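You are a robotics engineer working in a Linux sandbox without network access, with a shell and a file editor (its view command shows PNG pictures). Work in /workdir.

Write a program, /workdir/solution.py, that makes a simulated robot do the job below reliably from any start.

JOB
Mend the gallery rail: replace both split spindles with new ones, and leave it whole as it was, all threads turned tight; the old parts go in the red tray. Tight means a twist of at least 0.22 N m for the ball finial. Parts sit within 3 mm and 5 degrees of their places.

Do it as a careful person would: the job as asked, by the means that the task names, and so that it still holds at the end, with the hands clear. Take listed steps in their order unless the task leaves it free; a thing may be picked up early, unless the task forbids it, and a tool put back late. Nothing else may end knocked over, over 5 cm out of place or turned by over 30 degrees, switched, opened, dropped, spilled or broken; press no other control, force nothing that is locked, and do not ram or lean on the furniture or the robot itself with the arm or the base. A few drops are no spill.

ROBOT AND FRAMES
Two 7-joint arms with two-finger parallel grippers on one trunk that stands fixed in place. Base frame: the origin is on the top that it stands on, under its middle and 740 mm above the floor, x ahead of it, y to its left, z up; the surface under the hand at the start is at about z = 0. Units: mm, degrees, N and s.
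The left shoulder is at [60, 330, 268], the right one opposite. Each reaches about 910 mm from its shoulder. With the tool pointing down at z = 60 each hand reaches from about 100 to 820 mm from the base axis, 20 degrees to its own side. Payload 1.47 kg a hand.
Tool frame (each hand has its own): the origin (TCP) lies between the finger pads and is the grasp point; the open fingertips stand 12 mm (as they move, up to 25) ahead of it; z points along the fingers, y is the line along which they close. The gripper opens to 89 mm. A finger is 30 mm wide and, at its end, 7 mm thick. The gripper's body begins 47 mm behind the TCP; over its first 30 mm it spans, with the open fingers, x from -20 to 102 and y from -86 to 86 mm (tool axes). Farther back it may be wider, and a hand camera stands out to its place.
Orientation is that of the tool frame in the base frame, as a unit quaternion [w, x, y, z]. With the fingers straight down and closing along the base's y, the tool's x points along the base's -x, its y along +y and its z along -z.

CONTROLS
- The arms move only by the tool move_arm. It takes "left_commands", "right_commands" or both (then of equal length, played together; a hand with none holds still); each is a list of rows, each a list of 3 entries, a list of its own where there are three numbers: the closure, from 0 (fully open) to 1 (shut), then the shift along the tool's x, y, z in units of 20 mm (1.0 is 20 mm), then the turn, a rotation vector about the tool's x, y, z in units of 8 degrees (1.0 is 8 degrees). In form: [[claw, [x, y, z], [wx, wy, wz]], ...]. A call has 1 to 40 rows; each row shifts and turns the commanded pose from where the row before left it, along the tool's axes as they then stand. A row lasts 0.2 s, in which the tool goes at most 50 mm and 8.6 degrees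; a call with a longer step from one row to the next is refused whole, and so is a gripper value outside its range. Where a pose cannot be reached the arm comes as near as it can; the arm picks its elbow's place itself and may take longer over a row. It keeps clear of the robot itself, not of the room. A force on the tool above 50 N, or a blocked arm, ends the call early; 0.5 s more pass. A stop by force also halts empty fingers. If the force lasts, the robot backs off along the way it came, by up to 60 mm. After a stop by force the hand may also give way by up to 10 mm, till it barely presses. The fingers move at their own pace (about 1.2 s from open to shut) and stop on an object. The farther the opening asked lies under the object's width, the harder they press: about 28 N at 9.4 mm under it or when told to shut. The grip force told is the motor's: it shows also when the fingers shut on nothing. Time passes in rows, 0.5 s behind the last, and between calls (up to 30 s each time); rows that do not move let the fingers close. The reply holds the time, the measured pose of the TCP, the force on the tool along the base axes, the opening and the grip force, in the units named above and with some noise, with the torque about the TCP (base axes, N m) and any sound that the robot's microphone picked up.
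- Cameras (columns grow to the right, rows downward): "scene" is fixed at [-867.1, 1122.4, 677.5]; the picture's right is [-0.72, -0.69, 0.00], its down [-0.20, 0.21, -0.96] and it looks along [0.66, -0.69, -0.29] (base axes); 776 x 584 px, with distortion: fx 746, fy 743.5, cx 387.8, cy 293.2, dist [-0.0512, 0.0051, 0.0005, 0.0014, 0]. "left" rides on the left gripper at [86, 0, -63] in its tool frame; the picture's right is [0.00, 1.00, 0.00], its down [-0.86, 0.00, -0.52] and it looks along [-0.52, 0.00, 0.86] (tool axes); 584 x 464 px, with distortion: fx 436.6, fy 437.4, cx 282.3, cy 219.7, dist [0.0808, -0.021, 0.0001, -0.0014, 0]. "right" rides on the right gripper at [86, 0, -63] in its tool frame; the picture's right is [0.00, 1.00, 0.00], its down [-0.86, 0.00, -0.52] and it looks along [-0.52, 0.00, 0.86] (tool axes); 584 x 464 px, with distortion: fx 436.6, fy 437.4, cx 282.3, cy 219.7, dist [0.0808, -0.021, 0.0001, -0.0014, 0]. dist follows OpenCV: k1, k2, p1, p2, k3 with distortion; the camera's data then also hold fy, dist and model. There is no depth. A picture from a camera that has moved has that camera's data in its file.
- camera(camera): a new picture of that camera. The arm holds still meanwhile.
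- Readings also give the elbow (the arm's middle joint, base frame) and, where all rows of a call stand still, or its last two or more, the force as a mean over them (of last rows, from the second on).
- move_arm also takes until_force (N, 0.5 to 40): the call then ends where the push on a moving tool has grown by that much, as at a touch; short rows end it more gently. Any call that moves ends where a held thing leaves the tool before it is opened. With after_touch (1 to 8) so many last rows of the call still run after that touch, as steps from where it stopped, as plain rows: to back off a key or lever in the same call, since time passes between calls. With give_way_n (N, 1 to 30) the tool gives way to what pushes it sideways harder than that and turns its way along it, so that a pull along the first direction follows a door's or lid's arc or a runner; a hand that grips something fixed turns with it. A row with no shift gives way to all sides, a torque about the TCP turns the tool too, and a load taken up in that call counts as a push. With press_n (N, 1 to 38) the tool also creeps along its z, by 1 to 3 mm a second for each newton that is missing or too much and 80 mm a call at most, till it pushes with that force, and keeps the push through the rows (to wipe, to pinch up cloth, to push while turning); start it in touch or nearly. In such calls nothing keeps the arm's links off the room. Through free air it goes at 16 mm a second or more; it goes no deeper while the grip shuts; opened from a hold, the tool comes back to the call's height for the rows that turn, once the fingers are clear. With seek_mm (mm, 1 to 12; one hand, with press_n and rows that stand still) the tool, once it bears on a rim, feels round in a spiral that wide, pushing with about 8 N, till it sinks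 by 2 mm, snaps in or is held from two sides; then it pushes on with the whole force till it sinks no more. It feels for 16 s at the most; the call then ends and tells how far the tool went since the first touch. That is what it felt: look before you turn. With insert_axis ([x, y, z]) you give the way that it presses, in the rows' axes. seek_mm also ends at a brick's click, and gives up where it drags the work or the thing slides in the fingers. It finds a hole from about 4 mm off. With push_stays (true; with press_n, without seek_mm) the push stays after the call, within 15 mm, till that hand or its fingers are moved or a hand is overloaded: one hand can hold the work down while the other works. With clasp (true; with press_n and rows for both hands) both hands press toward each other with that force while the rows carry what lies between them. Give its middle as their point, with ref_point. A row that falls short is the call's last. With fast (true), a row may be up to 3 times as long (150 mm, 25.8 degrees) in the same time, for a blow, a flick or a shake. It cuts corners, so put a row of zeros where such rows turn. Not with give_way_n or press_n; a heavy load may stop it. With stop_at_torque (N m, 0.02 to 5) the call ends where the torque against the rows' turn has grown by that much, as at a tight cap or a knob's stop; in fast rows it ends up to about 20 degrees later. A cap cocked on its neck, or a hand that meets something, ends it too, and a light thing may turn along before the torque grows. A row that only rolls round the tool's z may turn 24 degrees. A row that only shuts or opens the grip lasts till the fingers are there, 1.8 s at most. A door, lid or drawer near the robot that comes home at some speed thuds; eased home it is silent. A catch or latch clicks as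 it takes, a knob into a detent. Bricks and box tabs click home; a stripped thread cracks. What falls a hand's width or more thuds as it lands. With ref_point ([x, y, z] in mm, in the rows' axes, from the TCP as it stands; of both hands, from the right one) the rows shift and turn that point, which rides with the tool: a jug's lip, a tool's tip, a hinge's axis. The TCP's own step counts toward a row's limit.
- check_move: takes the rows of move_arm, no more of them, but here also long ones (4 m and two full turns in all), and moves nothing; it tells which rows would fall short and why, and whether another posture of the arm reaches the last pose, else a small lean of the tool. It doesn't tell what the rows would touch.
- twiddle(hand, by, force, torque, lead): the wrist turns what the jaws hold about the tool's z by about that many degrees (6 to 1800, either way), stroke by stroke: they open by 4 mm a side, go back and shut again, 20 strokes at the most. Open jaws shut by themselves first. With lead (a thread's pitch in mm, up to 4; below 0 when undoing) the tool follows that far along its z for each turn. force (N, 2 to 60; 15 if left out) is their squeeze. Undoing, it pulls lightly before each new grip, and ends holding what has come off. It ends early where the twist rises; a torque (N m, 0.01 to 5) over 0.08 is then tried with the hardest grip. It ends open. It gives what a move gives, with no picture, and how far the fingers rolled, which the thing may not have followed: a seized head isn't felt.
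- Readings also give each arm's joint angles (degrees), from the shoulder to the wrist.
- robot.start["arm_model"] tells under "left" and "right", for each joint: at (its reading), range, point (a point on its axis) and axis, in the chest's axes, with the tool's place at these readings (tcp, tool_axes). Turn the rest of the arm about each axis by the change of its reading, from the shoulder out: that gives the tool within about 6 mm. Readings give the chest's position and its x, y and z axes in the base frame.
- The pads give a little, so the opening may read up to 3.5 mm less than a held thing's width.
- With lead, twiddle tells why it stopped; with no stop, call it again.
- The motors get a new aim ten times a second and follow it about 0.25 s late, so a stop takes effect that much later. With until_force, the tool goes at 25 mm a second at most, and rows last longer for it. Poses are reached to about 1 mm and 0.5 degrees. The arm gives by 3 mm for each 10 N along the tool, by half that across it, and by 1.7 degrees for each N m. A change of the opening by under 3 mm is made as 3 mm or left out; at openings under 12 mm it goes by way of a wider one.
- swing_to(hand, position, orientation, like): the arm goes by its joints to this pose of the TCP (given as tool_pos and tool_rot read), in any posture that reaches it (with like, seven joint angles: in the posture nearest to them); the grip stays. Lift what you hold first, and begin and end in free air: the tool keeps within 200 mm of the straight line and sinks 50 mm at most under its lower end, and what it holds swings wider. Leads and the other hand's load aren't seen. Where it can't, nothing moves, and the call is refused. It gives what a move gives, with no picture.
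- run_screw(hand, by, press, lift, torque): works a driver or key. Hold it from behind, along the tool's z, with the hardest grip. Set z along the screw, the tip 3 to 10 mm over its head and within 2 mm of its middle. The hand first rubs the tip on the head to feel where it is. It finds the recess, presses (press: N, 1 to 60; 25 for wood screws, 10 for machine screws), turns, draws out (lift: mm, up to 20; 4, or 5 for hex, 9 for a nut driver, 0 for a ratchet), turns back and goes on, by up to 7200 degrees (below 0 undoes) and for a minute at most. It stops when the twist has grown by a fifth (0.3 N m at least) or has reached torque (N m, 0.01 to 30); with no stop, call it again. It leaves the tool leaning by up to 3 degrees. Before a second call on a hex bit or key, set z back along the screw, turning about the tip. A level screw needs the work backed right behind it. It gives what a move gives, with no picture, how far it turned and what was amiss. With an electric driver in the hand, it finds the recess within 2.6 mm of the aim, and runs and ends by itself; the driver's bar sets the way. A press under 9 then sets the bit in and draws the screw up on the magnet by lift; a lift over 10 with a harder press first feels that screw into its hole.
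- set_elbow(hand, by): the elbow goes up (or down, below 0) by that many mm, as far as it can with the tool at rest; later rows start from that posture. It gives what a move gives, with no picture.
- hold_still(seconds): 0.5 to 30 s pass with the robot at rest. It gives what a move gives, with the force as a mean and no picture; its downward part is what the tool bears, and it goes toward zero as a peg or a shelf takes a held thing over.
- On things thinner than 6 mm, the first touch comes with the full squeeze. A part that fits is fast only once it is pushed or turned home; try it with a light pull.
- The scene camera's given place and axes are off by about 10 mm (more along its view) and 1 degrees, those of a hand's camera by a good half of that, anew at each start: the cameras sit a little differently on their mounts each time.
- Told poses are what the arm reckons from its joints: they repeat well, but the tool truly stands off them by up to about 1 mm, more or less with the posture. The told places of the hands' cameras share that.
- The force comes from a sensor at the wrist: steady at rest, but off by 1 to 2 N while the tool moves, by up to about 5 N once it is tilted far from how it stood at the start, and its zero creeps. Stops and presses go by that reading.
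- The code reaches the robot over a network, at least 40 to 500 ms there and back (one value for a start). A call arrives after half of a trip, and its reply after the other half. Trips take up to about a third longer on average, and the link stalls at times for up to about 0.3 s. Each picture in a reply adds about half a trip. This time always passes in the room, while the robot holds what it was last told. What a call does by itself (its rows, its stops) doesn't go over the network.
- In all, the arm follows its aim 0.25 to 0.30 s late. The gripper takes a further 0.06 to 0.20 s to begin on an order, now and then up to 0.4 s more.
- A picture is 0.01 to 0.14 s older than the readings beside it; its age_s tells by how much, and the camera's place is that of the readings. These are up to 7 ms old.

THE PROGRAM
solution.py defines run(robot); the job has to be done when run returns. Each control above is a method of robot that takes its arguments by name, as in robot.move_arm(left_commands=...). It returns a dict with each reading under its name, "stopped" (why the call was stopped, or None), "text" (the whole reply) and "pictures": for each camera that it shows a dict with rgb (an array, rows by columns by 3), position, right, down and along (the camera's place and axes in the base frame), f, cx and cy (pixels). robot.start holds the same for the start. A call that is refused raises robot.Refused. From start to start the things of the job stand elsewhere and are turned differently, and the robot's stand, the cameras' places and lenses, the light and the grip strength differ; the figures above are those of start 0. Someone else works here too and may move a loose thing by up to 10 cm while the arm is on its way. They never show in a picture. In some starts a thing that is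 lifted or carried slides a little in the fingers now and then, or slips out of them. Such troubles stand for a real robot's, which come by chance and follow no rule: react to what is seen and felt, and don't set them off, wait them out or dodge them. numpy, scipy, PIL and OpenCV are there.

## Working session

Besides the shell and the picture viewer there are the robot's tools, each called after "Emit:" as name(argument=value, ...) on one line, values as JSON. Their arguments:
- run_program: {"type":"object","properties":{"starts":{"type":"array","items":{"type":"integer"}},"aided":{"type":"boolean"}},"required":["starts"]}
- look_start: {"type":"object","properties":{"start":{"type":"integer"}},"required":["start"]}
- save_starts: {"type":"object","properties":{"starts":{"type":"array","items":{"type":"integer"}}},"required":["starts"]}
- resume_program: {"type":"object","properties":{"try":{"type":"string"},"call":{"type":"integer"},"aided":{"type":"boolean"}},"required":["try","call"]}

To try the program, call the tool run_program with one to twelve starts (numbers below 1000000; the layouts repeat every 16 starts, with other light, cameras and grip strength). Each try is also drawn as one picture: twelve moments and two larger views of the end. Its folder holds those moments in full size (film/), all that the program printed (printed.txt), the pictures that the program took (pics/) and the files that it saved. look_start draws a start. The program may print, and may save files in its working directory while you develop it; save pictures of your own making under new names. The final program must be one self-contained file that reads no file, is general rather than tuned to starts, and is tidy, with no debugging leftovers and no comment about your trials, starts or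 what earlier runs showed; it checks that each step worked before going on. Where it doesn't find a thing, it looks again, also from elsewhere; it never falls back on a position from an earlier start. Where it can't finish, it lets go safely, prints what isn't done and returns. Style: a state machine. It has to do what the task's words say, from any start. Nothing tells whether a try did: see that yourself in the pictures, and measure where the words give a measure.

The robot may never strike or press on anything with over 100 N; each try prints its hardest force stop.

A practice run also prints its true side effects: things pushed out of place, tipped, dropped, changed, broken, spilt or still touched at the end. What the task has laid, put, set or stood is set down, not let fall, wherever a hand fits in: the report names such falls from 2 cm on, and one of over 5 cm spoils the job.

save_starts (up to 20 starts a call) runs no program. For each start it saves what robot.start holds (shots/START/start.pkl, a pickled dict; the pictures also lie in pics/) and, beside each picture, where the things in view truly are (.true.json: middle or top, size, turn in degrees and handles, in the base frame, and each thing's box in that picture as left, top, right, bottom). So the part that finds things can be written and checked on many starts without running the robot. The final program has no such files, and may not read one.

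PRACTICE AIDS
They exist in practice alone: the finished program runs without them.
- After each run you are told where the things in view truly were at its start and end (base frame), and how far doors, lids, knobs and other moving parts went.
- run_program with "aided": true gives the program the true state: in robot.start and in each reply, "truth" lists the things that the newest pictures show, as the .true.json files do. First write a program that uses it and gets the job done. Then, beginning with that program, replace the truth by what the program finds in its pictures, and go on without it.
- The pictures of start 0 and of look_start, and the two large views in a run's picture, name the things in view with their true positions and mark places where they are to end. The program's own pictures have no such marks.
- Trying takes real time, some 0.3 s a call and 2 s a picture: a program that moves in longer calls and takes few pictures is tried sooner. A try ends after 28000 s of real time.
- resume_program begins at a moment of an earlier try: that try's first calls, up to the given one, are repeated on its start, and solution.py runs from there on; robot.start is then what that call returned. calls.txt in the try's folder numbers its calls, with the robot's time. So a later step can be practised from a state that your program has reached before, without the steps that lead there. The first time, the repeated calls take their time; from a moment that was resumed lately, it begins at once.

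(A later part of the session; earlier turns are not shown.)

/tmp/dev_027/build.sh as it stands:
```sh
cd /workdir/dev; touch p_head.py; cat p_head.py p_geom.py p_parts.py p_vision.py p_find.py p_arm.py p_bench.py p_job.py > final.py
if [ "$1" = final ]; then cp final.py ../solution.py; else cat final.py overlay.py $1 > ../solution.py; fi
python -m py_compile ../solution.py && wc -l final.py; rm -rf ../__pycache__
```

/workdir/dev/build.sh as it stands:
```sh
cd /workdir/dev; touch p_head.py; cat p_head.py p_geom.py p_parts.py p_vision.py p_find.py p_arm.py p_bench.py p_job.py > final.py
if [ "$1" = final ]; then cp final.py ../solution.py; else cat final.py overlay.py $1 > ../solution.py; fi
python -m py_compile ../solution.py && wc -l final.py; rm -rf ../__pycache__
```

Emit:
run_program(starts=[200,201,202,203,204,205,206,207,208,209,210,211])

```text
start 200: the program ran to its end; ended at 1077 s after 478 calls; force stops 0; side effects: none; picture: runs/030_start200/film.png
truly, at the start (base frame, mm): turned spindle middle [205.0, 190.0, 67.0], turned -90.0 degrees; turned spindle middle [242.0, 353.0, 65.0], turned -90.0 degrees; turned spindle middle [205.0, 80.0, 67.0], turned -90.0 degrees; turned spindle middle [242.0, 297.0, 65.0], turned -90.0 degrees; turned spindle middle [205.0, -85.0, 67.0], turned -90.0 degrees; turned spindle middle [205.0, -140.0, 67.0], turned -90.0 degrees; handrail middle [205.0, 25.0, 122.0], turned -90.0 degrees; ball finial middle [205.0, 25.0, 157.0], turned -90.0 degrees; split spindle middle [205.0, 135.0, 67.0], turned -90.0 degrees; split spindle middle [205.0, -30.0, 67.0], turned -90.0 degrees; scrap tray top [275.0, -295.0, 4.0], turned -90.0 degrees; rail leaflet middle [528.0, -320.0, 133.0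], turned -97.0 degrees; gallery rail base middle [205.0, 25.0, 72.0], turned -90.0 degrees; red tray middle [275.0, -295.0, 20.0], turned -90.0 degrees
truly, at the end (base frame, mm): turned spindle middle [204.0, 190.0, 67.0], turned -90.0 degrees; turned spindle middle [205.0, -31.0, 67.0], turned -74.0 degrees; turned spindle middle [205.0, 80.0, 67.0], turned -90.0 degrees; turned spindle middle [204.0, 135.0, 67.0], turned -90.0 degrees; turned spindle middle [205.0, -85.0, 67.0], turned -90.0 degrees; turned spindle middle [206.0, -141.0, 67.0], turned -90.0 degrees; handrail middle [204.0, 24.0, 122.0], turned -90.0 degrees; ball finial middle [205.0, 25.0, 157.0], turned -53.0 degrees; split spindle middle [282.0, -273.0, 15.0], turned -99.0 degrees; split spindle middle [282.0, -315.0, 15.0], turned 91.0 degrees; scrap tray top [275.0, -295.0, 4.0], turned -90.0 degrees; rail leaflet middle [528.0, -320.0, 133.0], turned -97.0 degrees; red tray middle [275.0, -295.0, 20.0], turned -90.0 degrees
truly, parts that move: near roller conveyor number twenty-seven roller turns from 0 (shut) to 360 (open) degrees: 0 at the start, 0 to 0 on the way, 0 at the end
DISCARD: the spindle slipped out of the right hand
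The rail is mended.

start 201: the program ran to its end; ended at 885 s after 385 calls; force stops 0; side effects: none; picture: runs/030_start201/film.png
truly, at the start (base frame, mm): turned spindle middle [205.0, 240.0, 67.0], turned -90.0 degrees; turned spindle middle [242.0, 403.0, 65.0], turned -90.0 degrees; turned spindle middle [205.0, 130.0, 67.0], turned -90.0 degrees; turned spindle middle [242.0, 347.0, 65.0], turned -90.0 degrees; turned spindle middle [205.0, -35.0, 67.0], turned -90.0 degrees; turned spindle middle [205.0, -90.0, 67.0], turned -90.0 degrees; handrail middle [205.0, 75.0, 122.0], turned -90.0 degrees; ball finial middle [205.0, 75.0, 157.0], turned -90.0 degrees; split spindle middle [205.0, 185.0, 67.0], turned -90.0 degrees; split spindle middle [205.0, 20.0, 67.0], turned -90.0 degrees; scrap tray top [275.0, -245.0, 4.0], turned -90.0 degrees; rail leaflet middle [562.0, -180.0, 133.0], turned -108.0 degrees; gallery rail base middle [205.0, 75.0, 72.0], turned -90.0 degrees; red tray middle [275.0, -245.0, 20.0], turned -90.0 degrees
truly, at the end (base frame, mm): turned spindle middle [206.0, 240.0, 67.0], turned -90.0 degrees; turned spindle middle [205.0, 21.0, 67.0], turned -90.0 degrees; turned spindle middle [205.0, 130.0, 67.0], turned -90.0 degrees; turned spindle middle [206.0, 185.0, 67.0], turned -90.0 degrees; turned spindle middle [205.0, -35.0, 67.0], turned -90.0 degrees; turned spindle middle [205.0, -90.0, 67.0], turned -90.0 degrees; handrail middle [205.0, 75.0, 122.0], turned -90.0 degrees; ball finial middle [205.0, 75.0, 157.0], turned -69.0 degrees; split spindle middle [280.0, -212.0, 15.0], turned 90.0 degrees; split spindle middle [281.0, -268.0, 15.0], turned 93.0 degrees; scrap tray top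 [275.0, -246.0, 4.0], turned -90.0 degrees; red tray middle [275.0, -246.0, 20.0], turned -90.0 degrees
truly, parts that move: near roller conveyor number twenty-seven roller turns from 0 (shut) to 360 (open) degrees: 0 at the start, 0 to 0 on the way, 0 at the end
The rail is mended.

start 202: the program ran to its end; ended at 888 s after 410 calls; force stops 0; side effects: none; picture: runs/030_start202/film.png
truly, at the start (base frame, mm): turned spindle middle [205.0, 240.0, 67.0], turned -90.0 degrees; turned spindle middle [242.0, 403.0, 65.0], turned -90.0 degrees; turned spindle middle [205.0, 130.0, 67.0], turned -90.0 degrees; turned spindle middle [242.0, 347.0, 65.0], turned -90.0 degrees; turned spindle middle [205.0, -35.0, 67.0], turned -90.0 degrees; turned spindle middle [205.0, -90.0, 67.0], turned -90.0 degrees; handrail middle [205.0, 75.0, 122.0], turned -90.0 degrees; ball finial middle [205.0, 75.0, 157.0], turned -90.0 degrees; split spindle middle [205.0, 185.0, 67.0], turned -90.0 degrees; split spindle middle [205.0, 20.0, 67.0], turned -90.0 degrees; scrap tray top [275.0, -245.0, 4.0], turned -90.0 degrees; rail leaflet middle [561.0, -86.0, 133.0], turned -93.0 degrees; gallery rail base middle [205.0, 75.0, 72.0], turned -90.0 degrees; red tray middle [275.0, -245.0, 20.0], turned -90.0 degrees
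truly, at the end (base frame, mm): turned spindle middle [205.0, 241.0, 67.0], turned -90.0 degrees; turned spindle middle [205.0, 21.0, 67.0], turned -89.0 degrees; turned spindle middle [205.0, 131.0, 67.0], turned -90.0 degrees; turned spindle middle [205.0, 186.0, 67.0], turned -90.0 degrees; turned spindle middle [205.0, -34.0, 67.0], turned -90.0 degrees; turned spindle middle [205.0, -89.0, 67.0], turned -90.0 degrees; handrail middle [205.0, 75.0, 122.0], turned -90.0 degrees; ball finial middle [205.0, 76.0, 157.0], turned -48.0 degrees; split spindle middle [279.0, -212.0, 15.0], turned 89.0 degrees; split spindle middle [281.0, -264.0, 15.0], turned 90.0 degrees; scrap tray top [275.0, -246.0, 4.0], turned -90.0 degrees; red tray middle [275.0, -246.0, 20.0], turned -90.0 degrees
truly, parts that move: near roller conveyor number twenty-seven roller turns from 0 (shut) to 360 (open) degrees: 0 at the start, 0 to 0 on the way, 0 at the end
The rail is mended.

start 203: the program ran to its end; ended at 935 s after 380 calls; force stops 0; side effects: none; picture: runs/030_start203/film.png
truly, at the start (base frame, mm): turned spindle middle [205.0, 240.0, 67.0], turned -90.0 degrees; turned spindle middle [242.0, 403.0, 65.0], turned -90.0 degrees; turned spindle middle [205.0, 130.0, 67.0], turned -90.0 degrees; turned spindle middle [242.0, 347.0, 65.0], turned -90.0 degrees; turned spindle middle [205.0, -35.0, 67.0], turned -90.0 degrees; turned spindle middle [205.0, -90.0, 67.0], turned -90.0 degrees; handrail middle [205.0, 75.0, 122.0], turned -90.0 degrees; ball finial middle [205.0, 75.0, 157.0], turned -90.0 degrees; split spindle middle [205.0, 185.0, 67.0], turned -90.0 degrees; split spindle middle [205.0, 20.0, 67.0], turned -90.0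 degrees; scrap tray top [275.0, -245.0, 4.0], turned -90.0 degrees; gallery rail base middle [205.0, 75.0, 72.0], turned -90.0 degrees; red tray middle [275.0, -245.0, 20.0], turned -90.0 degrees; rail leaflet middle [614.0, -265.0, 133.0], turned -90.0 degrees
truly, at the end (base frame, mm): turned spindle middle [205.0, 241.0, 67.0], turned -90.0 degrees; turned spindle middle [206.0, 21.0, 67.0], turned -90.0 degrees; turned spindle middle [205.0, 130.0, 67.0], turned -90.0 degrees; turned spindle middle [205.0, 186.0, 67.0], turned -90.0 degrees; turned spindle middle [205.0, -34.0, 67.0], turned -90.0 degrees; turned spindle middle [205.0, -90.0, 67.0], turned -90.0 degrees; handrail middle [205.0, 75.0, 122.0], turned -90.0 degrees; ball finial middle [205.0, 75.0, 157.0], turned -47.0 degrees; split spindle middle [280.0, -233.0, 15.0], turned 90.0 degrees; split spindle middle [280.0, -262.0, 15.0], turned 85.0 degrees; scrap tray top [275.0, -245.0, 4.0], turned -90.0 degrees; red tray middle [275.0, -245.0, 20.0], turned -90.0 degrees
truly, parts that move: near roller conveyor number twenty-seven roller turns from 0 (shut) to 360 (open) degrees: 0 at the start, 0 to 0 on the way, 0 at the end
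The rail is mended.

start 204: the program ran to its end; ended at 870 s after 385 calls; force stops 0; side effects: none; picture: runs/030_start204/film.png
truly, at the start (base frame, mm): turned spindle middle [205.0, 240.0, 67.0], turned -90.0 degrees; turned spindle middle [242.0, 403.0, 65.0], turned -90.0 degrees; turned spindle middle [205.0, 130.0, 67.0], turned -90.0 degrees; turned spindle middle [242.0, 347.0, 65.0], turned -90.0 degrees; turned spindle middle [205.0, -35.0, 67.0], turned -90.0 degrees; turned spindle middle [205.0, -90.0, 67.0], turned -90.0 degrees; handrail middle [205.0, 75.0, 122.0], turned -90.0 degrees; ball finial middle [205.0, 75.0, 157.0], turned -90.0 degrees; split spindle middle [205.0, 185.0, 67.0], turned -90.0 degrees; split spindle middle [205.0, 20.0, 67.0], turned -90.0 degrees; scrap tray top [275.0, -245.0, 4.0], turned -90.0 degrees; rail leaflet middle [606.0, -100.0, 133.0], turned -94.0 degrees; red tray middle [275.0, -245.0, 20.0], turned -90.0 degrees; gallery rail base middle [205.0, 75.0, 72.0], turned -90.0 degrees
truly, at the end (base frame, mm): turned spindle middle [205.0, 240.0, 67.0], turned -90.0 degrees; turned spindle middle [205.0, 20.0, 67.0], turned -90.0 degrees; turned spindle middle [205.0, 130.0, 67.0], turned -90.0 degrees; turned spindle middle [205.0, 185.0, 67.0], turned -89.0 degrees; turned spindle middle [205.0, -34.0, 67.0], turned -90.0 degrees; turned spindle middle [205.0, -90.0, 67.0], turned -90.0 degrees; handrail middle [205.0, 75.0, 122.0], turned -90.0 degrees; ball finial middle [205.0, 75.0, 157.0], turned -68.0 degrees; split spindle middle [283.0, -224.0, 15.0], turned 89.0 degrees; split spindle middle [280.0, -266.0, 15.0], turned 91.0 degrees; scrap tray top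 [275.0, -245.0, 4.0], turned -90.0 degrees; red tray middle [275.0, -245.0, 20.0], turned -90.0 degrees
truly, parts that move: near roller conveyor number twenty-seven roller turns from 0 (shut) to 360 (open) degrees: 0 at the start, 0 to 0 on the way, 0 at the end
The rail is mended.

start 205: the program ran to its end; ended at 1003 s after 383 calls; force stops 0; side effects: none; picture: runs/030_start205/film.png
truly, at the start (base frame, mm): turned spindle middle [205.0, 240.0, 67.0], turned -90.0 degrees; turned spindle middle [242.0, 403.0, 65.0], turned -90.0 degrees; turned spindle middle [205.0, 130.0, 67.0], turned -90.0 degrees; turned spindle middle [242.0, 347.0, 65.0], turned -90.0 degrees; turned spindle middle [205.0, -35.0, 67.0], turned -90.0 degrees; turned spindle middle [205.0, -90.0, 67.0], turned -90.0 degrees; handrail middle [205.0, 75.0, 122.0], turned -90.0 degrees; ball finial middle [205.0, 75.0, 157.0], turned -90.0 degrees; split spindle middle [205.0, 185.0, 67.0], turned -90.0 degrees; split spindle middle [205.0, 20.0, 67.0], turned -90.0 degrees; scrap tray top [275.0, -245.0, 4.0], turned -90.0 degrees; rail leaflet middle [578.0, -108.0, 133.0], turned -93.0 degrees; red tray middle [275.0, -245.0, 20.0], turned -90.0 degrees; gallery rail base middle [205.0, 75.0, 72.0], turned -90.0 degrees
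truly, at the end (base frame, mm): turned spindle middle [205.0, 241.0, 67.0], turned -90.0 degrees; turned spindle middle [205.0, 21.0, 67.0], turned -90.0 degrees; turned spindle middle [205.0, 130.0, 67.0], turned -90.0 degrees; turned spindle middle [205.0, 185.0, 67.0], turned -90.0 degrees; turned spindle middle [205.0, -34.0, 67.0], turned -90.0 degrees; turned spindle middle [205.0, -90.0, 67.0], turned -90.0 degrees; handrail middle [205.0, 75.0, 122.0], turned -90.0 degrees; ball finial middle [205.0, 75.0, 157.0], turned -45.0 degrees; split spindle middle [280.0, -213.0, 15.0], turned 91.0 degrees; split spindle middle [284.0, -264.0, 15.0], turned 89.0 degrees; scrap tray top [275.0, -245.0, 4.0], turned -90.0 degrees; red tray middle [275.0, -245.0, 20.0], turned -90.0 degrees
truly, parts that move: near roller conveyor number twenty-seven roller turns from 0 (shut) to 360 (open) degrees: 0 at the start, 0 to 0 on the way, 0 at the end
The rail is mended.

start 206: the program ran to its end; ended at 997 s after 489 calls; force stops 0; side effects: none; picture: runs/030_start206/film.png
truly, at the start (base frame, mm): turned spindle middle [205.0, 240.0, 67.0], turned -90.0 degrees; turned spindle middle [242.0, 403.0, 65.0], turned -90.0 degrees; turned spindle middle [205.0, 130.0, 67.0], turned -90.0 degrees; turned spindle middle [242.0, 347.0, 65.0], turned -90.0 degrees; turned spindle middle [205.0, -35.0, 67.0], turned -90.0 degrees; turned spindle middle [205.0, -90.0, 67.0], turned -90.0 degrees; handrail middle [205.0, 75.0, 122.0], turned -90.0 degrees; ball finial middle [205.0, 75.0, 157.0], turned -90.0 degrees; split spindle middle [205.0, 185.0, 67.0], turned -90.0 degrees; split spindle middle [205.0, 20.0, 67.0], turned -90.0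 degrees; scrap tray top [275.0, -245.0, 4.0], turned -90.0 degrees; rail leaflet middle [524.0, -206.0, 133.0], turned -89.0 degrees; gallery rail base middle [205.0, 75.0, 72.0], turned -90.0 degrees; red tray middle [275.0, -245.0, 20.0], turned -90.0 degrees
truly, at the end (base frame, mm): turned spindle middle [205.0, 240.0, 67.0], turned -90.0 degrees; turned spindle middle [206.0, 20.0, 67.0], turned -90.0 degrees; turned spindle middle [205.0, 130.0, 67.0], turned -90.0 degrees; turned spindle middle [206.0, 185.0, 67.0], turned -90.0 degrees; turned spindle middle [206.0, -35.0, 67.0], turned -90.0 degrees; turned spindle middle [206.0, -90.0, 67.0], turned -90.0 degrees; handrail middle [206.0, 75.0, 122.0], turned -90.0 degrees; ball finial middle [205.0, 75.0, 157.0], turned -49.0 degrees; split spindle middle [281.0, -215.0, 15.0], turned 90.0 degrees; split spindle middle [280.0, -270.0, 15.0], turned 90.0 degrees; scrap tray top [275.0, -245.0, 4.0], turned -90.0 degrees; red tray middle [275.0, -245.0, 20.0], turned -90.0 degrees; rail leaflet middle [524.0, -206.0, 133.0], turned -89.0 degrees
truly, parts that move: near roller conveyor number twenty-seven roller turns from 0 (shut) to 360 (open) degrees: 0 at the start, 0 to 0 on the way, 0 at the end
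GRASP: the finial is not where it was
The rail is mended.

start 207: the program ran to its end; ended at 908 s after 421 calls; force stops 0; side effects: none; picture: runs/030_start207/film.png
truly, at the start (base frame, mm): turned spindle middle [242.0, 403.0, 65.0], turned -90.0 degrees; turned spindle middle [205.0, 130.0, 67.0], turned -90.0 degrees; turned spindle middle [242.0, 347.0, 65.0], turned -90.0 degrees; turned spindle middle [205.0, -35.0, 67.0], turned -90.0 degrees; turned spindle middle [205.0, -90.0, 67.0], turned -90.0 degrees; handrail middle [205.0, 75.0, 122.0], turned -90.0 degrees; ball finial middle [205.0, 75.0, 157.0], turned -90.0 degrees; split spindle middle [205.0, 185.0, 67.0], turned -90.0 degrees; split spindle middle [205.0, 20.0, 67.0], turned -90.0 degrees; rail leaflet middle [548.0, -166.0, 133.0], turned -75.0 degrees; red tray middle [275.0, -245.0, 20.0], turned -90.0 degrees; gallery rail base middle [205.0, 75.0, 72.0], turned -90.0 degrees
truly, at the end (base frame, mm): turned spindle middle [205.0, 240.0, 67.0], turned -90.0 degrees; turned spindle middle [205.0, 20.0, 67.0], turned -90.0 degrees; turned spindle middle [205.0, 130.0, 67.0], turned -90.0 degrees; turned spindle middle [205.0, 185.0, 67.0], turned -90.0 degrees; turned spindle middle [205.0, -35.0, 67.0], turned -90.0 degrees; turned spindle middle [205.0, -90.0, 67.0], turned -90.0 degrees; handrail middle [205.0, 75.0, 122.0], turned -90.0 degrees; ball finial middle [205.0, 75.0, 157.0], turned -47.0 degrees; split spindle middle [281.0, -213.0, 15.0], turned 90.0 degrees; split spindle middle [280.0, -286.0, 15.0], turned -65.0 degrees; scrap tray top [275.0, -245.0, 4.0], turned -90.0 degrees; red tray middle [275.0, -245.0, 20.0], turned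 -90.0 degrees
truly, parts that move: near roller conveyor number twenty-seven roller turns from 0 (shut) to 360 (open) degrees: 0 at the start, 0 to 0 on the way, 0 at the end
The rail is mended.

start 208: the program ran to its end; ended at 934 s after 434 calls; force stops 0; side effects: none; picture: runs/030_start208/film.png
truly, at the start (base frame, mm): turned spindle middle [205.0, 140.0, 67.0], turned -90.0 degrees; turned spindle middle [242.0, 303.0, 65.0], turned -90.0 degrees; turned spindle middle [205.0, 30.0, 67.0], turned -90.0 degrees; turned spindle middle [242.0, 247.0, 65.0], turned -90.0 degrees; turned spindle middle [205.0, -135.0, 67.0], turned -90.0 degrees; turned spindle middle [205.0, -190.0, 67.0], turned -90.0 degrees; handrail middle [205.0, -25.0, 122.0], turned -90.0 degrees; ball finial middle [205.0, -25.0, 157.0], turned -90.0 degrees; split spindle middle [205.0, 85.0, 67.0], turned -90.0 degrees; split spindle middle [205.0, -80.0, 67.0], turned -90.0 degrees; scrap tray top [275.0, -345.0, 4.0], turned -90.0 degrees; rail leaflet middle [522.0, -345.0, 133.0], turned -79.0 degrees; red tray middle [275.0, -345.0, 20.0], turned -90.0 degrees; gallery rail base middle [205.0, -25.0, 72.0], turned -90.0 degrees
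truly, at the end (base frame, mm): turned spindle middle [205.0, 140.0, 67.0], turned -90.0 degrees; turned spindle middle [205.0, -80.0, 67.0], turned -91.0 degrees; turned spindle middle [205.0, 30.0, 67.0], turned -90.0 degrees; turned spindle middle [205.0, 85.0, 67.0], turned -90.0 degrees; turned spindle middle [205.0, -135.0, 67.0], turned -90.0 degrees; turned spindle middle [205.0, -190.0, 67.0], turned -90.0 degrees; handrail middle [205.0, -25.0, 122.0], turned -90.0 degrees; ball finial middle [205.0, -25.0, 157.0], turned -56.0 degrees; split spindle middle [280.0, -320.0, 15.0], turned 90.0 degrees; split spindle middle [282.0, -367.0, 15.0], turned 88.0 degrees; scrap tray top [275.0, -345.0, 4.0], turned -90.0 degrees; rail leaflet middle [522.0, -345.0, 133.0], turned -79.0 degrees; red tray middle [275.0, -345.0, 20.0], turned -90.0 degrees
truly, parts that move: near roller conveyor number twenty-seven roller turns from 0 (shut) to 360 (open) degrees: 0 at the start, 0 to 0 on the way, 0 at the end
GRASP: something is in the way of the spindle
The rail is mended.

start 209: the program ran to its end; ended at 1912 s after 1298 calls; force stops 0; side effects: none; picture: runs/030_start209/film.png
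truly, at the start (base frame, mm): turned spindle middle [205.0, 140.0, 67.0], turned -90.0 degrees; turned spindle middle [242.0, 303.0, 65.0], turned -90.0 degrees; turned spindle middle [205.0, 30.0, 67.0], turned -90.0 degrees; turned spindle middle [242.0, 247.0, 65.0], turned -90.0 degrees; turned spindle middle [205.0, -135.0, 67.0], turned -90.0 degrees; turned spindle middle [205.0, -190.0, 67.0], turned -90.0 degrees; handrail middle [205.0, -25.0, 122.0], turned -90.0 degrees; ball finial middle [205.0, -25.0, 157.0], turned -90.0 degrees; split spindle middle [205.0, 85.0, 67.0], turned -90.0 degrees; split spindle middle [205.0, -80.0, 67.0], turned -90.0 degrees; scrap tray top [275.0, -345.0, 4.0], turned -90.0 degrees; rail leaflet middle [529.0, -299.0, 133.0], turned -94.0 degrees; red tray middle [275.0, -345.0, 20.0], turned -90.0 degrees; gallery rail base middle [205.0, -25.0, 72.0], turned -90.0 degrees
truly, at the end (base frame, mm): turned spindle middle [205.0, 140.0, 67.0], turned -90.0 degrees; turned spindle middle [242.0, 303.0, 65.0], turned -90.0 degrees; turned spindle middle [204.0, 30.0, 67.0], turned -90.0 degrees; turned spindle middle [242.0, 247.0, 65.0], turned -90.0 degrees; turned spindle middle [204.0, -135.0, 67.0], turned -90.0 degrees; turned spindle middle [204.0, -190.0, 67.0], turned -90.0 degrees; handrail middle [394.0, 36.0, 10.0], turned -90.0 degrees; ball finial middle [525.0, 234.0, 25.0], turned -93.0 degrees; split spindle middle [204.0, 85.0, 67.0], turned -90.0 degrees; split spindle middle [419.0, -271.0, 11.0], turned 2.0 degrees; scrap tray top [275.0, -345.0, 4.0], turned -90.0 degrees; red tray middle [275.0, -345.0, 20.0], turned -90.0 degrees; rail leaflet middle [529.0, -299.0, 133.0], turned -94.0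 degrees
truly, parts that move: near roller conveyor number twenty-seven roller turns from 0 (shut) to 360 (open) degrees: 0 at the start, 0 to 0 on the way, 0 at the end
DISCARD: the spindle slipped out of the right hand
SEARCH: the spindle is not to be found
SEARCH: the spindle is not to be found
SEARCH: the spindle is not to be found
SEARCH: the spindle is not to be found
SEARCH: the spindle is not to be found
SEARCH: the spindle is not to be found
SEARCH: the spindle is not to be found
SEARCH: the spindle is not to be found
Not done: a split spindle is not in the tray; a sound spindle is missing from the rail; the handrail is not on; the finial is not on and tight.

start 210: the program ran to its end; ended at 946 s after 381 calls; force stops 0; side effects: none; picture: runs/030_start210/film.png
truly, at the start (base frame, mm): turned spindle middle [205.0, 240.0, 67.0], turned -90.0 degrees; turned spindle middle [242.0, 403.0, 65.0], turned -90.0 degrees; turned spindle middle [205.0, 130.0, 67.0], turned -90.0 degrees; turned spindle middle [205.0, -35.0, 67.0], turned -90.0 degrees; turned spindle middle [205.0, -90.0, 67.0], turned -90.0 degrees; handrail middle [205.0, 75.0, 122.0], turned -90.0 degrees; ball finial middle [205.0, 75.0, 157.0], turned -90.0 degrees; split spindle middle [205.0, 185.0, 67.0], turned -90.0 degrees; split spindle middle [205.0, 20.0, 67.0], turned -90.0 degrees; rail leaflet middle [602.0, -294.0, 133.0], turned -94.0 degrees; gallery rail base middle [205.0, 75.0, 72.0], turned -90.0 degrees; red tray middle [275.0, -245.0, 20.0], turned -90.0 degrees
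truly, at the end (base frame, mm): turned spindle middle [206.0, 240.0, 67.0], turned -90.0 degrees; turned spindle middle [205.0, 21.0, 67.0], turned -90.0 degrees; turned spindle middle [205.0, 130.0, 67.0], turned -90.0 degrees; turned spindle middle [206.0, 185.0, 67.0], turned -90.0 degrees; turned spindle middle [205.0, -34.0, 67.0], turned -90.0 degrees; turned spindle middle [205.0, -89.0, 67.0], turned -90.0 degrees; handrail middle [205.0, 75.0, 122.0], turned -90.0 degrees; ball finial middle [205.0, 75.0, 157.0], turned -88.0 degrees; split spindle middle [281.0, -232.0, 15.0], turned 88.0 degrees; split spindle middle [279.0, -268.0, 15.0], turned 90.0 degrees; scrap tray top [275.0, -245.0, 4.0], turned -90.0 degrees; red tray middle [275.0, -245.0, 20.0], turned -90.0 degrees
truly, parts that move: near roller conveyor number twenty-seven roller turns from 0 (shut) to 360 (open) degrees: 0 at the start, 0 to 0 on the way, 0 at the end
The rail is mended.

start 211: the program ran to its end; ended at 895 s after 406 calls; force stops 0; side effects: none; picture: runs/030_start211/film.png
truly, at the start (base frame, mm): turned spindle middle [205.0, 240.0, 67.0], turned -90.0 degrees; turned spindle middle [242.0, 403.0, 65.0], turned -90.0 degrees; turned spindle middle [205.0, 130.0, 67.0], turned -90.0 degrees; turned spindle middle [242.0, 347.0, 65.0], turned -90.0 degrees; turned spindle middle [205.0, -35.0, 67.0], turned -90.0 degrees; turned spindle middle [205.0, -90.0, 67.0], turned -90.0 degrees; handrail middle [205.0, 75.0, 122.0], turned -90.0 degrees; ball finial middle [205.0, 75.0, 157.0], turned -90.0 degrees; split spindle middle [205.0, 185.0, 67.0], turned -90.0 degrees; split spindle middle [205.0, 20.0, 67.0], turned -90.0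 degrees; scrap tray top [275.0, -245.0, 4.0], turned -90.0 degrees; rail leaflet middle [557.0, -134.0, 133.0], turned -89.0 degrees; red tray middle [275.0, -245.0, 20.0], turned -90.0 degrees; gallery rail base middle [205.0, 75.0, 72.0], turned -90.0 degrees
truly, at the end (base frame, mm): turned spindle middle [205.0, 240.0, 67.0], turned -90.0 degrees; turned spindle middle [205.0, 20.0, 67.0], turned -90.0 degrees; turned spindle middle [205.0, 130.0, 67.0], turned -90.0 degrees; turned spindle middle [205.0, 185.0, 67.0], turned -89.0 degrees; turned spindle middle [206.0, -35.0, 67.0], turned -90.0 degrees; turned spindle middle [206.0, -90.0, 67.0], turned -90.0 degrees; handrail middle [206.0, 75.0, 122.0], turned -90.0 degrees; ball finial middle [205.0, 75.0, 157.0], turned -48.0 degrees; split spindle middle [284.0, -221.0, 15.0], turned 90.0 degrees; split spindle middle [281.0, -261.0, 15.0], turned 86.0 degrees; scrap tray top [275.0, -245.0, 4.0], turned -90.0 degrees; red tray middle [275.0, -245.0, 20.0], turned -90.0 degrees
truly, parts that move: near roller conveyor number twenty-seven roller turns from 0 (shut) to 360 (open) degrees: 0 at the start, 0 to 0 on the way, 0 at the end
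The rail is mended.
```

View /workdir/runs/030_start209/film.png

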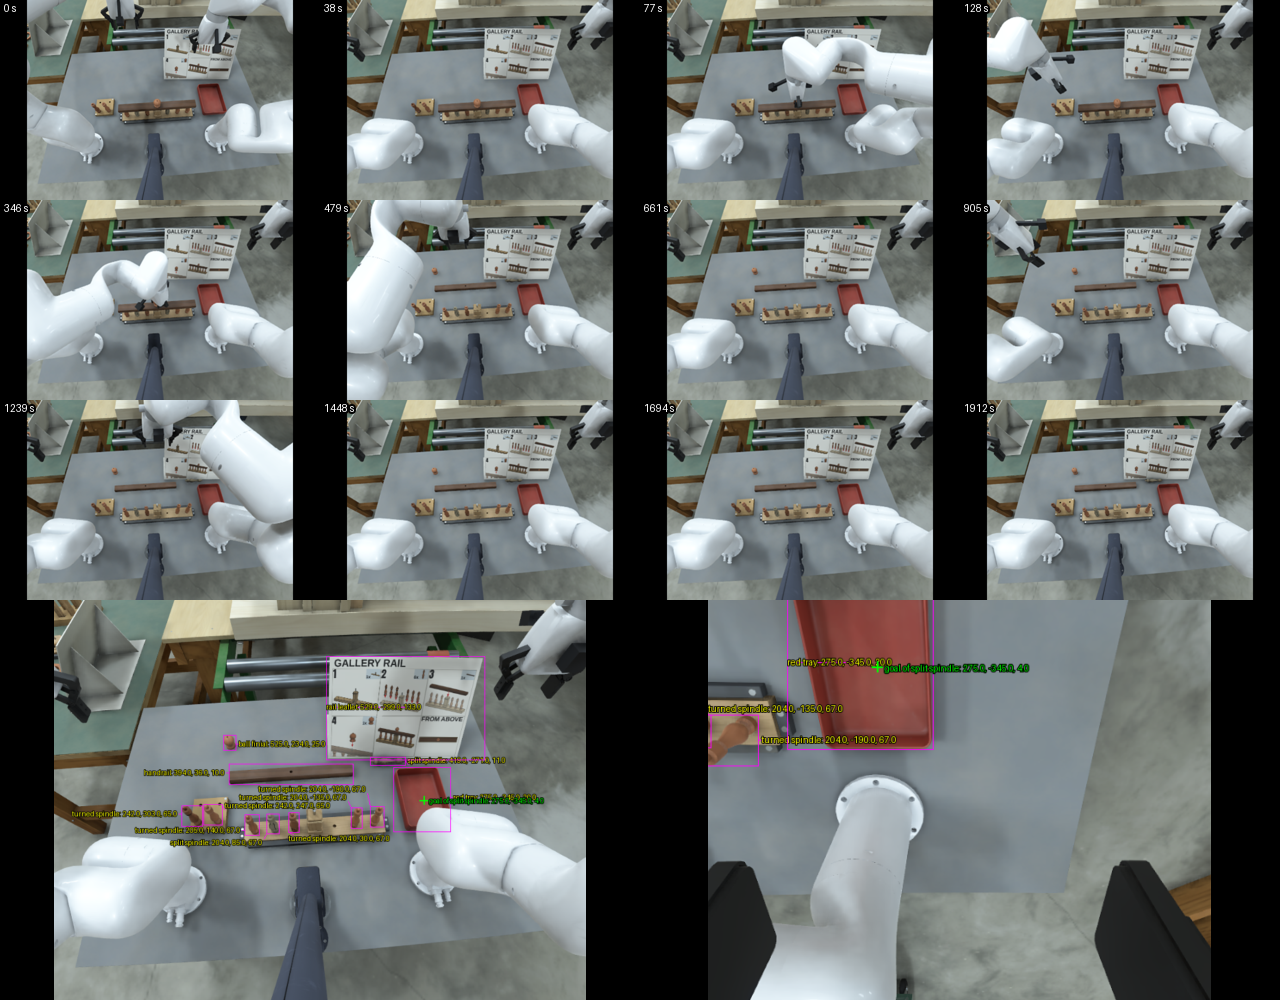

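```bash
cd /workdir; ls runs/030_start209 runs/030_start209/pics | head -40; ls runs/030_start209/pics | wc -l; grep -n camera runs/030_start209/calls.txt | sed -n 30,90p | cut -c1-100; cat dev/h2.py
```

```text
runs/030_start209:
calls.txt
film
film.png
pics
printed.txt
solution.py

runs/030_start209/pics:
000_left.json
000_left.png
000_right.json
000_right.png
000_scene.json
000_scene.png
009_left.json
009_left.png
013_left.json
013_left.png
016_left.json
016_left.png
023_right.json
023_right.png
027_right.json
027_right.png
030_right.json
030_right.png
036_left.json
036_left.png
040_left.json
040_left.png
046_right.json
046_right.png
052_right.json
052_right.png
061_right.json
061_right.png
063_right.json
063_right.png
066_right.json
654
119:119 369.1 s camera
125:125 376.8 s camera
127:127 378.5 s camera
133:133 386.3 s camera
139:139 394.1 s camera
145:145 401.6 s camera
149:149 407.1 s camera
153:153 410.6 s camera
158:158 422.6 s camera
163:163 427.8 s camera
170:170 435.3 s camera
174:174 440.7 s camera
180:180 448.6 s camera
192:192 472.3 s camera
195:195 475.5 s camera
198:198 478.8 s camera
201:201 481.6 s camera
204:204 485.1 s camera
209:209 492.8 s camera
212:212 496.9 s camera
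215:215 500.9 s camera
218:218 503.8 s camera
221:221 507.3 s camera
227:227 516.8 s camera
231:231 520.8 s camera
234:234 523.9 s camera
239:239 533.4 s camera
242:242 536.7 s camera
246:246 541.0 s camera
249:249 543.9 s camera
252:252 547.3 s camera
257:257 555.0 s camera
260:260 559.1 s camera
263:263 563.2 s camera
266:266 566.9 s camera
270:270 571.5 s camera
275:275 581.1 s camera
278:278 584.5 s camera
281:281 587.6 s camera
284:284 593.5 s camera
287:287 596.2 s camera
292:292 605.3 s camera
295:295 608.8 s camera
298:298 612.0 s camera
301:301 614.9 s camera
304:304 618.6 s camera
309:309 625.3 s camera
312:312 628.8 s camera
315:315 632.9 s camera
318:318 636.5 s camera
321:321 640.0 s camera
326:326 650.2 s camera
337:337 666.9 s camera
340:340 671.0 s camera
343:343 675.1 s camera
346:346 677.9 s camera
349:349 681.4 s camera
355:355 690.1 s camera
358:358 694.2 s camera
361:361 697.5 s camera
364:364 700.4 s camera
import pickle,time,glob,sys,os
for f in ['p_geom','p_parts','p_vision','p_find','p_arm','p_bench']: exec(open(f'/workdir/dev/{f}.py').read())
exec(open('/workdir/dev/h.py').read().split("def truth")[1].join(['def truth','']))
np.set_printoptions(precision=2,suppress=True,linewidth=170)
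class Run:
    def __init__(s,name): s.D=pickle.load(open(f'/workdir/runs/{name}/data.pkl','rb')); s.eyes={'left':Eye(),'right':Eye()}
    def view(s,i):
        d=s.D[i]; e=s.eyes[d['side']]; e.mount=d['mount']; e.grey=d['grey']; return View(d['pic'],e,pose(d['p'],d['R']),d['open'])
    def parts(s,i): return [Part(*p) for p in s.D[i]['parts']]
exec(open('/workdir/dev/p_job.py').read())
def bench_of(R,i):
    P=R.parts(i); b=Bench(P[0].pose); b.spindles=[p for p in P if p.shape=='spindle']
    for p in P:
        if p.shape in('handrail','finial','tray'): setattr(b,p.shape,p)
    return b
def fake_job(b,side='left'):
    j=Job.__new__(Job); a=Arm.__new__(Arm); a.side=side; a.sign=1 if side=='left' else -1; a.yaw=0; a.held=None; a.opening=38; a.aim=pose([300,0,300],facing(0)); a.reaches=lambda *t:True
    j.arm=a; j.bench=b; return j
```

```bash
cd /workdir && echo "MOST_REPEATS = 0
_run0 = run
" > dev/short.py && cat > dev/short.py <<'E'

MOST_REPEATS = 1
E
sh dev/build.sh short.py
```

```text
1544 final.py
```

Emit:
run_program(starts=[209,208,206], aided=true)

```text
start 209: the program ran to its end; ended at 992 s after 453 calls; force stops 0; side effects: none; picture: runs/031_start209/film.png
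truly, at the start (base frame, mm): turned spindle middle [205.0, 140.0, 67.0], turned -90.0 degrees; turned spindle middle [242.0, 303.0, 65.0], turned -90.0 degrees; turned spindle middle [205.0, 30.0, 67.0], turned -90.0 degrees; turned spindle middle [242.0, 247.0, 65.0], turned -90.0 degrees; turned spindle middle [205.0, -135.0, 67.0], turned -90.0 degrees; turned spindle middle [205.0, -190.0, 67.0], turned -90.0 degrees; handrail middle [205.0, -25.0, 122.0], turned -90.0 degrees; ball finial middle [205.0, -25.0, 157.0], turned -90.0 degrees; split spindle middle [205.0, 85.0, 67.0], turned -90.0 degrees; split spindle middle [205.0, -80.0, 67.0], turned -90.0 degrees; scrap tray top [275.0, -345.0, 4.0], turned -90.0 degrees; rail leaflet middle [529.0, -299.0, 133.0], turned -94.0 degrees; red tray middle [275.0, -345.0, 20.0], turned -90.0 degrees; gallery rail base middle [205.0, -25.0, 72.0], turned -90.0 degrees
truly, at the end (base frame, mm): turned spindle middle [204.0, 140.0, 67.0], turned -90.0 degrees; turned spindle middle [204.0, -81.0, 67.0], turned -90.0 degrees; turned spindle middle [205.0, 29.0, 67.0], turned -90.0 degrees; turned spindle middle [204.0, 84.0, 67.0], turned -90.0 degrees; turned spindle middle [204.0, -135.0, 67.0], turned -90.0 degrees; turned spindle middle [204.0, -191.0, 67.0], turned -90.0 degrees; handrail middle [204.0, -26.0, 122.0], turned -90.0 degrees; ball finial middle [204.0, -25.0, 157.0], turned -85.0 degrees; split spindle middle [282.0, -313.0, 15.0], turned 89.0 degrees; split spindle middle [282.0, -361.0, 15.0], turned 84.0 degrees; scrap tray top [275.0, -345.0, 4.0], turned -90.0 degrees; red tray middle [275.0, -345.0, 20.0], turned -90.0 degrees; rail leaflet middle [529.0, -299.0, 133.0], turned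 -94.0 degrees
truly, parts that move: near roller conveyor number twenty-seven roller turns from 0 (shut) to 360 (open) degrees: 0 at the start, 0 to 0 on the way, 0 at the end
PARK: the handrail slipped out of the left hand
The rail is mended.

start 208: the program ran to its end; ended at 998 s after 483 calls; force stops 0; side effects: none; picture: runs/031_start208/film.png
truly, at the start (base frame, mm): turned spindle middle [205.0, 140.0, 67.0], turned -90.0 degrees; turned spindle middle [242.0, 303.0, 65.0], turned -90.0 degrees; turned spindle middle [205.0, 30.0, 67.0], turned -90.0 degrees; turned spindle middle [242.0, 247.0, 65.0], turned -90.0 degrees; turned spindle middle [205.0, -135.0, 67.0], turned -90.0 degrees; turned spindle middle [205.0, -190.0, 67.0], turned -90.0 degrees; handrail middle [205.0, -25.0, 122.0], turned -90.0 degrees; ball finial middle [205.0, -25.0, 157.0], turned -90.0 degrees; split spindle middle [205.0, 85.0, 67.0], turned -90.0 degrees; split spindle middle [205.0, -80.0, 67.0], turned -90.0 degrees; scrap tray top [275.0, -345.0, 4.0], turned -90.0 degrees; rail leaflet middle [522.0, -345.0, 133.0], turned -79.0 degrees; red tray middle [275.0, -345.0, 20.0], turned -90.0 degrees; gallery rail base middle [205.0, -25.0, 72.0], turned -90.0 degrees
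truly, at the end (base frame, mm): turned spindle middle [205.0, 141.0, 67.0], turned -90.0 degrees; turned spindle middle [205.0, -80.0, 67.0], turned -90.0 degrees; turned spindle middle [205.0, 31.0, 67.0], turned -90.0 degrees; turned spindle middle [205.0, 85.0, 67.0], turned -90.0 degrees; turned spindle middle [205.0, -135.0, 67.0], turned -90.0 degrees; turned spindle middle [205.0, -190.0, 67.0], turned -90.0 degrees; handrail middle [205.0, -25.0, 122.0], turned -90.0 degrees; ball finial middle [205.0, -25.0, 157.0], turned -81.0 degrees; split spindle middle [279.0, -321.0, 15.0], turned 90.0 degrees; split spindle middle [270.0, -370.0, 15.0], turned 89.0 degrees; scrap tray top [275.0, -345.0, 4.0], turned -90.0 degrees; rail leaflet middle [522.0, -345.0, 133.0], turned -79.0 degrees; red tray middle [275.0, -345.0, 20.0], turned -90.0 degrees
truly, parts that move: near roller conveyor number twenty-seven roller turns from 0 (shut) to 360 (open) degrees: 0 at the start, 0 to 0 on the way, 0 at the end
DISCARD: the spindle slipped out of the right hand
The rail is mended.

start 206: the program ran to its end; ended at 906 s after 419 calls; force stops 0; side effects: none; picture: runs/031_start206/film.png
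truly, at the start (base frame, mm): turned spindle middle [205.0, 240.0, 67.0], turned -90.0 degrees; turned spindle middle [242.0, 403.0, 65.0], turned -90.0 degrees; turned spindle middle [205.0, 130.0, 67.0], turned -90.0 degrees; turned spindle middle [242.0, 347.0, 65.0], turned -90.0 degrees; turned spindle middle [205.0, -35.0, 67.0], turned -90.0 degrees; turned spindle middle [205.0, -90.0, 67.0], turned -90.0 degrees; handrail middle [205.0, 75.0, 122.0], turned -90.0 degrees; ball finial middle [205.0, 75.0, 157.0], turned -90.0 degrees; split spindle middle [205.0, 185.0, 67.0], turned -90.0 degrees; split spindle middle [205.0, 20.0, 67.0], turned -90.0 degrees; scrap tray top [275.0, -245.0, 4.0], turned -90.0 degrees; rail leaflet middle [524.0, -206.0, 133.0], turned -89.0 degrees; gallery rail base middle [205.0, 75.0, 72.0], turned -90.0 degrees; red tray middle [275.0, -245.0, 20.0], turned -90.0 degrees
truly, at the end (base frame, mm): turned spindle middle [205.0, 240.0, 67.0], turned -90.0 degrees; turned spindle middle [206.0, 20.0, 67.0], turned -90.0 degrees; turned spindle middle [205.0, 130.0, 67.0], turned -90.0 degrees; turned spindle middle [205.0, 185.0, 67.0], turned -90.0 degrees; turned spindle middle [206.0, -35.0, 67.0], turned -90.0 degrees; turned spindle middle [206.0, -90.0, 67.0], turned -90.0 degrees; handrail middle [206.0, 75.0, 122.0], turned -90.0 degrees; ball finial middle [205.0, 75.0, 157.0], turned -48.0 degrees; split spindle middle [283.0, -229.0, 15.0], turned 89.0 degrees; split spindle middle [279.0, -276.0, 15.0], turned 90.0 degrees; scrap tray top [275.0, -245.0, 4.0], turned -90.0 degrees; red tray middle [275.0, -245.0, 20.0], turned -90.0 degrees; rail leaflet middle [524.0, -206.0, 133.0], turned -89.0 degrees
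truly, parts that move: near roller conveyor number twenty-seven roller turns from 0 (shut) to 360 (open) degrees: 0 at the start, 0 to 0 on the way, 0 at the end
The rail is mended.
```

```bash
cd /workdir && cat runs/030_start209/pics/192_*.json | head -c 900; echo; sed -n 168,236p runs/030_start209/calls.txt | cut -c1-60 | paste - - - ; cat dev/dump.py; cat dev/mont.py; cat dev/h.py | head -30
```

```text
168 433.3 s move_arm	169 435.1 s move_arm	170 435.3 s camera
171 436.3 s move_arm	172 438.9 s move_arm	173 440.4 s move_arm
174 440.7 s camera	175 441.3 s check_move	176 442.2 s move_arm
177 443.8 s move_arm	178 446.9 s move_arm	179 448.4 s move_arm
180 448.6 s camera	181 450.8 s move_arm	182 454.7 s move_arm
183 454.9 s check_move	184 456.9 s move_arm	185 459.6 s move_arm
186 461.1 s move_arm	187 463.9 s hold_still	188 466.8 s move_arm
189 468.7 s move_arm	190 468.9 s check_move	191 472.1 s move_arm
192 472.3 s camera	193 472.6 s check_move	194 475.3 s move_arm
195 475.5 s camera	196 475.9 s check_move	197 478.6 s move_arm
198 478.8 s camera	199 479.1 s check_move	200 481.5 s move_arm
201 481.6 s camera	202 482.0 s check_move	203 484.9 s move_arm
204 485.1 s camera	205 486.2 s move_arm	206 488.5 s swing_to
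207 488.7 s check_move	208 492.6 s move_arm	209 492.8 s camera
210 493.2 s check_move	211 496.7 s move_arm	212 496.9 s camera
213 497.2 s check_move	214 500.7 s move_arm	215 500.9 s camera
216 501.2 s check_move	217 503.6 s move_arm	218 503.8 s camera
219 504.1 s check_move	220 507.1 s move_arm	221 507.3 s camera
222 508.3 s move_arm	223 510.9 s swing_to	224 513.7 s move_arm
225 513.9 s check_move	226 516.6 s move_arm	227 516.8 s camera
228 517.1 s check_move	229 519.7 s move_arm	230 520.6 s move_arm
231 520.8 s camera	232 521.1 s check_move	233 523.7 s move_arm
234 523.9 s camera	235 527.7 s move_arm	236 529.3 s move_arm
import pickle,sys,cv2,numpy as np
st=sys.argv[1]; idx=[int(i) for i in sys.argv[4:]]; cols=int(sys.argv[2]); sc=float(sys.argv[3])
D=pickle.load(open(st if st.endswith('pkl') else f'runs/010_start{st}/data.pkl','rb'))
if not idx:
    print([(i,d['tag'],d['side'][0]) for i,d in enumerate(D)]); sys.exit()
ims=[]
for i in idx:
    im=cv2.resize(D[i]['pic']['rgb'][...,::-1],None,fx=sc,fy=sc,interpolation=cv2.INTER_AREA if sc<1 else cv2.INTER_CUBIC).copy(); cv2.putText(im,f"{i} {D[i]['tag']} {D[i]['side']}",(4,14),0,0.45,(0,255,255),1); ims.append(im)
while len(ims)%cols: ims.append(np.zeros_like(ims[0]))
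cv2.imwrite('view/m.png',np.vstack([np.hstack(ims[i:i+cols]) for i in range(0,len(ims),cols)]))
import sys,cv2,numpy as np
out=sys.argv[1]; cols=int(sys.argv[2]); sc=float(sys.argv[3]); fs=sys.argv[4:]
ims=[cv2.imread(f) for f in fs]
h=max(i.shape[0] for i in ims); w=max(i.shape[1] for i in ims)
ims=[cv2.copyMakeBorder(i,0,h-i.shape[0],0,w-i.shape[1],0) for i in ims]
ims=[cv2.resize(i,None,fx=sc,fy=sc,interpolation=cv2.INTER_CUBIC if sc>1 else cv2.INTER_AREA) for i in ims]
for i,f in zip(ims,fs): cv2.putText(i,'/'.join(f.split('/')[-3::2]),(4,14),0,0.45,(0,255,255),1)
while len(ims)%cols: ims.append(np.zeros_like(ims[0]))
cv2.imwrite(out,np.vstack([np.hstack(ims[i:i+cols]) for i in range(0,len(ims),cols)]))
import pickle,time,glob,sys,os
for f in ['p_geom','p_parts','p_vision','p_find']: exec(open(f'/workdir/dev/{f}.py').read())
np.set_printoptions(precision=2,suppress=True,linewidth=170)
STARTS=[6,7,8,9,10,11,12,13,14,15,17]
def load(st):
    D=pickle.load(open(f'/workdir/runs/010_start{st}/data.pkl','rb')); eyes={'left':Eye(),'right':Eye()}
    for d in D:
        d['mk']=lambda d=d: View(d['pic'],eyes[d['side']],pose(d['p'],d['R']),d['open'] if d['open']>37 and not d['tag'].startswith('rail') or d['open']>45 else None)
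    for s in eyes: [d for d in D if d['side']==s][0]['mk']()
    return D,eyes
def truth(d,name): return [t for t in d['truth'] if t['name']==name]
def rail(c,split=(-55,110)):
    F=pose([c[0],c[1],0]); P=dict(base=Part('base','pale',F),post=Part('post','pale',F@pose([0,0,20])),hand=Part('handrail','dark',F@pose([0,0,112])),fin=Part('finial','new',F@pose([0,0,132])))
    for y in (-165,-110,-55,55,110,165): P[y]=Part('spindle','split' if y in split else 'new',F@pose([0,y,10]))
    return P
def show(v,parts,scene=(),sc=1,reach=3,crop=None):
    im=cv2.resize(np.clip(v.rgb,0,255).astype(np.uint8)[...,::-1],None,fx=sc,fy=sc,interpolation=cv2.INTER_CUBIC).copy()
    b=cv2.resize(v.blind,None,fx=sc,fy=sc,interpolation=cv2.INTER_NEAREST); im[b>0,0]=np.maximum(im[b>0,0],90)
    L,dr=v.draw({*parts,*scene})
    for p in parts:
        pts,n=outline_points(L,*dr[p])
        if not len(pts): continue
        px=v.project(pts,p.pose)[0]; o,s=find_edges(v,px,n,p.tint,reach)
        for q,oo,ss in zip(px,o,s):
            col=(0,255,0) if ss>0.15 and abs(oo)<1.5 else (0,255,255) if ss>0.15 else (255,0,255)
            cv2.circle(im,tuple(np.rint(((q+.5)*sc-.5)*8).astype(int).tolist()),6 if sc>1 else 3,col,-1,shift=3)
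    return im
def mont(ims,cols,out='/workdir/view/m.png'):
    ims=list(ims); h=max(i.shape[0] for i in ims); w=max(i.shape[1] for i in ims)
    ims=[cv2.copyMakeBorder(i,0,h-i.shape[0],0,w-i.shape[1],0) for i in ims]cat: 'runs/030_start209/pics/192_*.json': No such file or directory
```

```bash
cd /workdir && ls runs/030_start209/pics | grep png | sed -n 28,52p | tr '\n' ' '; cat runs/030_start209/pics/193_left.json 2>/dev/null| head -c 900
```

```text
1011_left.png 1014_left.png 1019_left.png 1025_left.png 1028_left.png 1031_left.png 1034_left.png 1037_left.png 103_left.png 1042_right.png 1045_right.png 1048_right.png 1053_right.png 1056_right.png 1062_left.png 1073_left.png 1076_left.png 1079_left.png 1082_left.png 1085_left.png 108_left.png 1091_right.png 1095_right.png 1099_right.png 1102_right.png 
```

```bash
cd /workdir && ls runs/030_start209/pics | grep png | sort -n | sed -n 30,62p | tr '\n' ' '; f=$(ls runs/030_start209/pics/19*_left.json | head -1); cat $f | tr -d ' \n' | head -c 900
```

```text
129_left.png 135_left.png 140_left.png 144_left.png 150_left.png 152_left.png 159_left.png 165_left.png 171_left.png 176_left.png 180_left.png 185_right.png 190_right.png 198_right.png 202_right.png 208_right.png 221_left.png 224_left.png 227_left.png 231_left.png 234_left.png 239_right.png 242_right.png 245_right.png 248_right.png 252_right.png 258_left.png 262_left.png 265_left.png 271_left.png 274_left.png 278_left.png 281_left.png ls: cannot access 'runs/030_start209/pics/19*_left.json': No such file or directory
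```

```bash
cd /workdir && P=runs/030_start209/pics; cat $P/221_left.json | tr -d ' \n' | head -c 900; python dev/mont.py view/m.png 4 0.55 $P/208_right.png $P/239_right.png $P/242_right.png $P/245_right.png $P/248_right.png $P/252_right.png $P/227_left.png $P/231_left.png $P/258_left.png $P/262_left.png $P/265_left.png $P/271_left.png
```

```text
{"position":[254.0,98.7,464.0],"right":[0.0004,-1.0,-0.0034],"down":[-0.9663,-0.0012,0.2576],"along":[-0.2576,0.0032,-0.9663],"f":436.6,"cx":282.3,"cy":219.7,"fy":437.4,"dist":[0.0808,-0.021,0.0001,-0.0014,0],"model":"radial","age_s":0.043}
```

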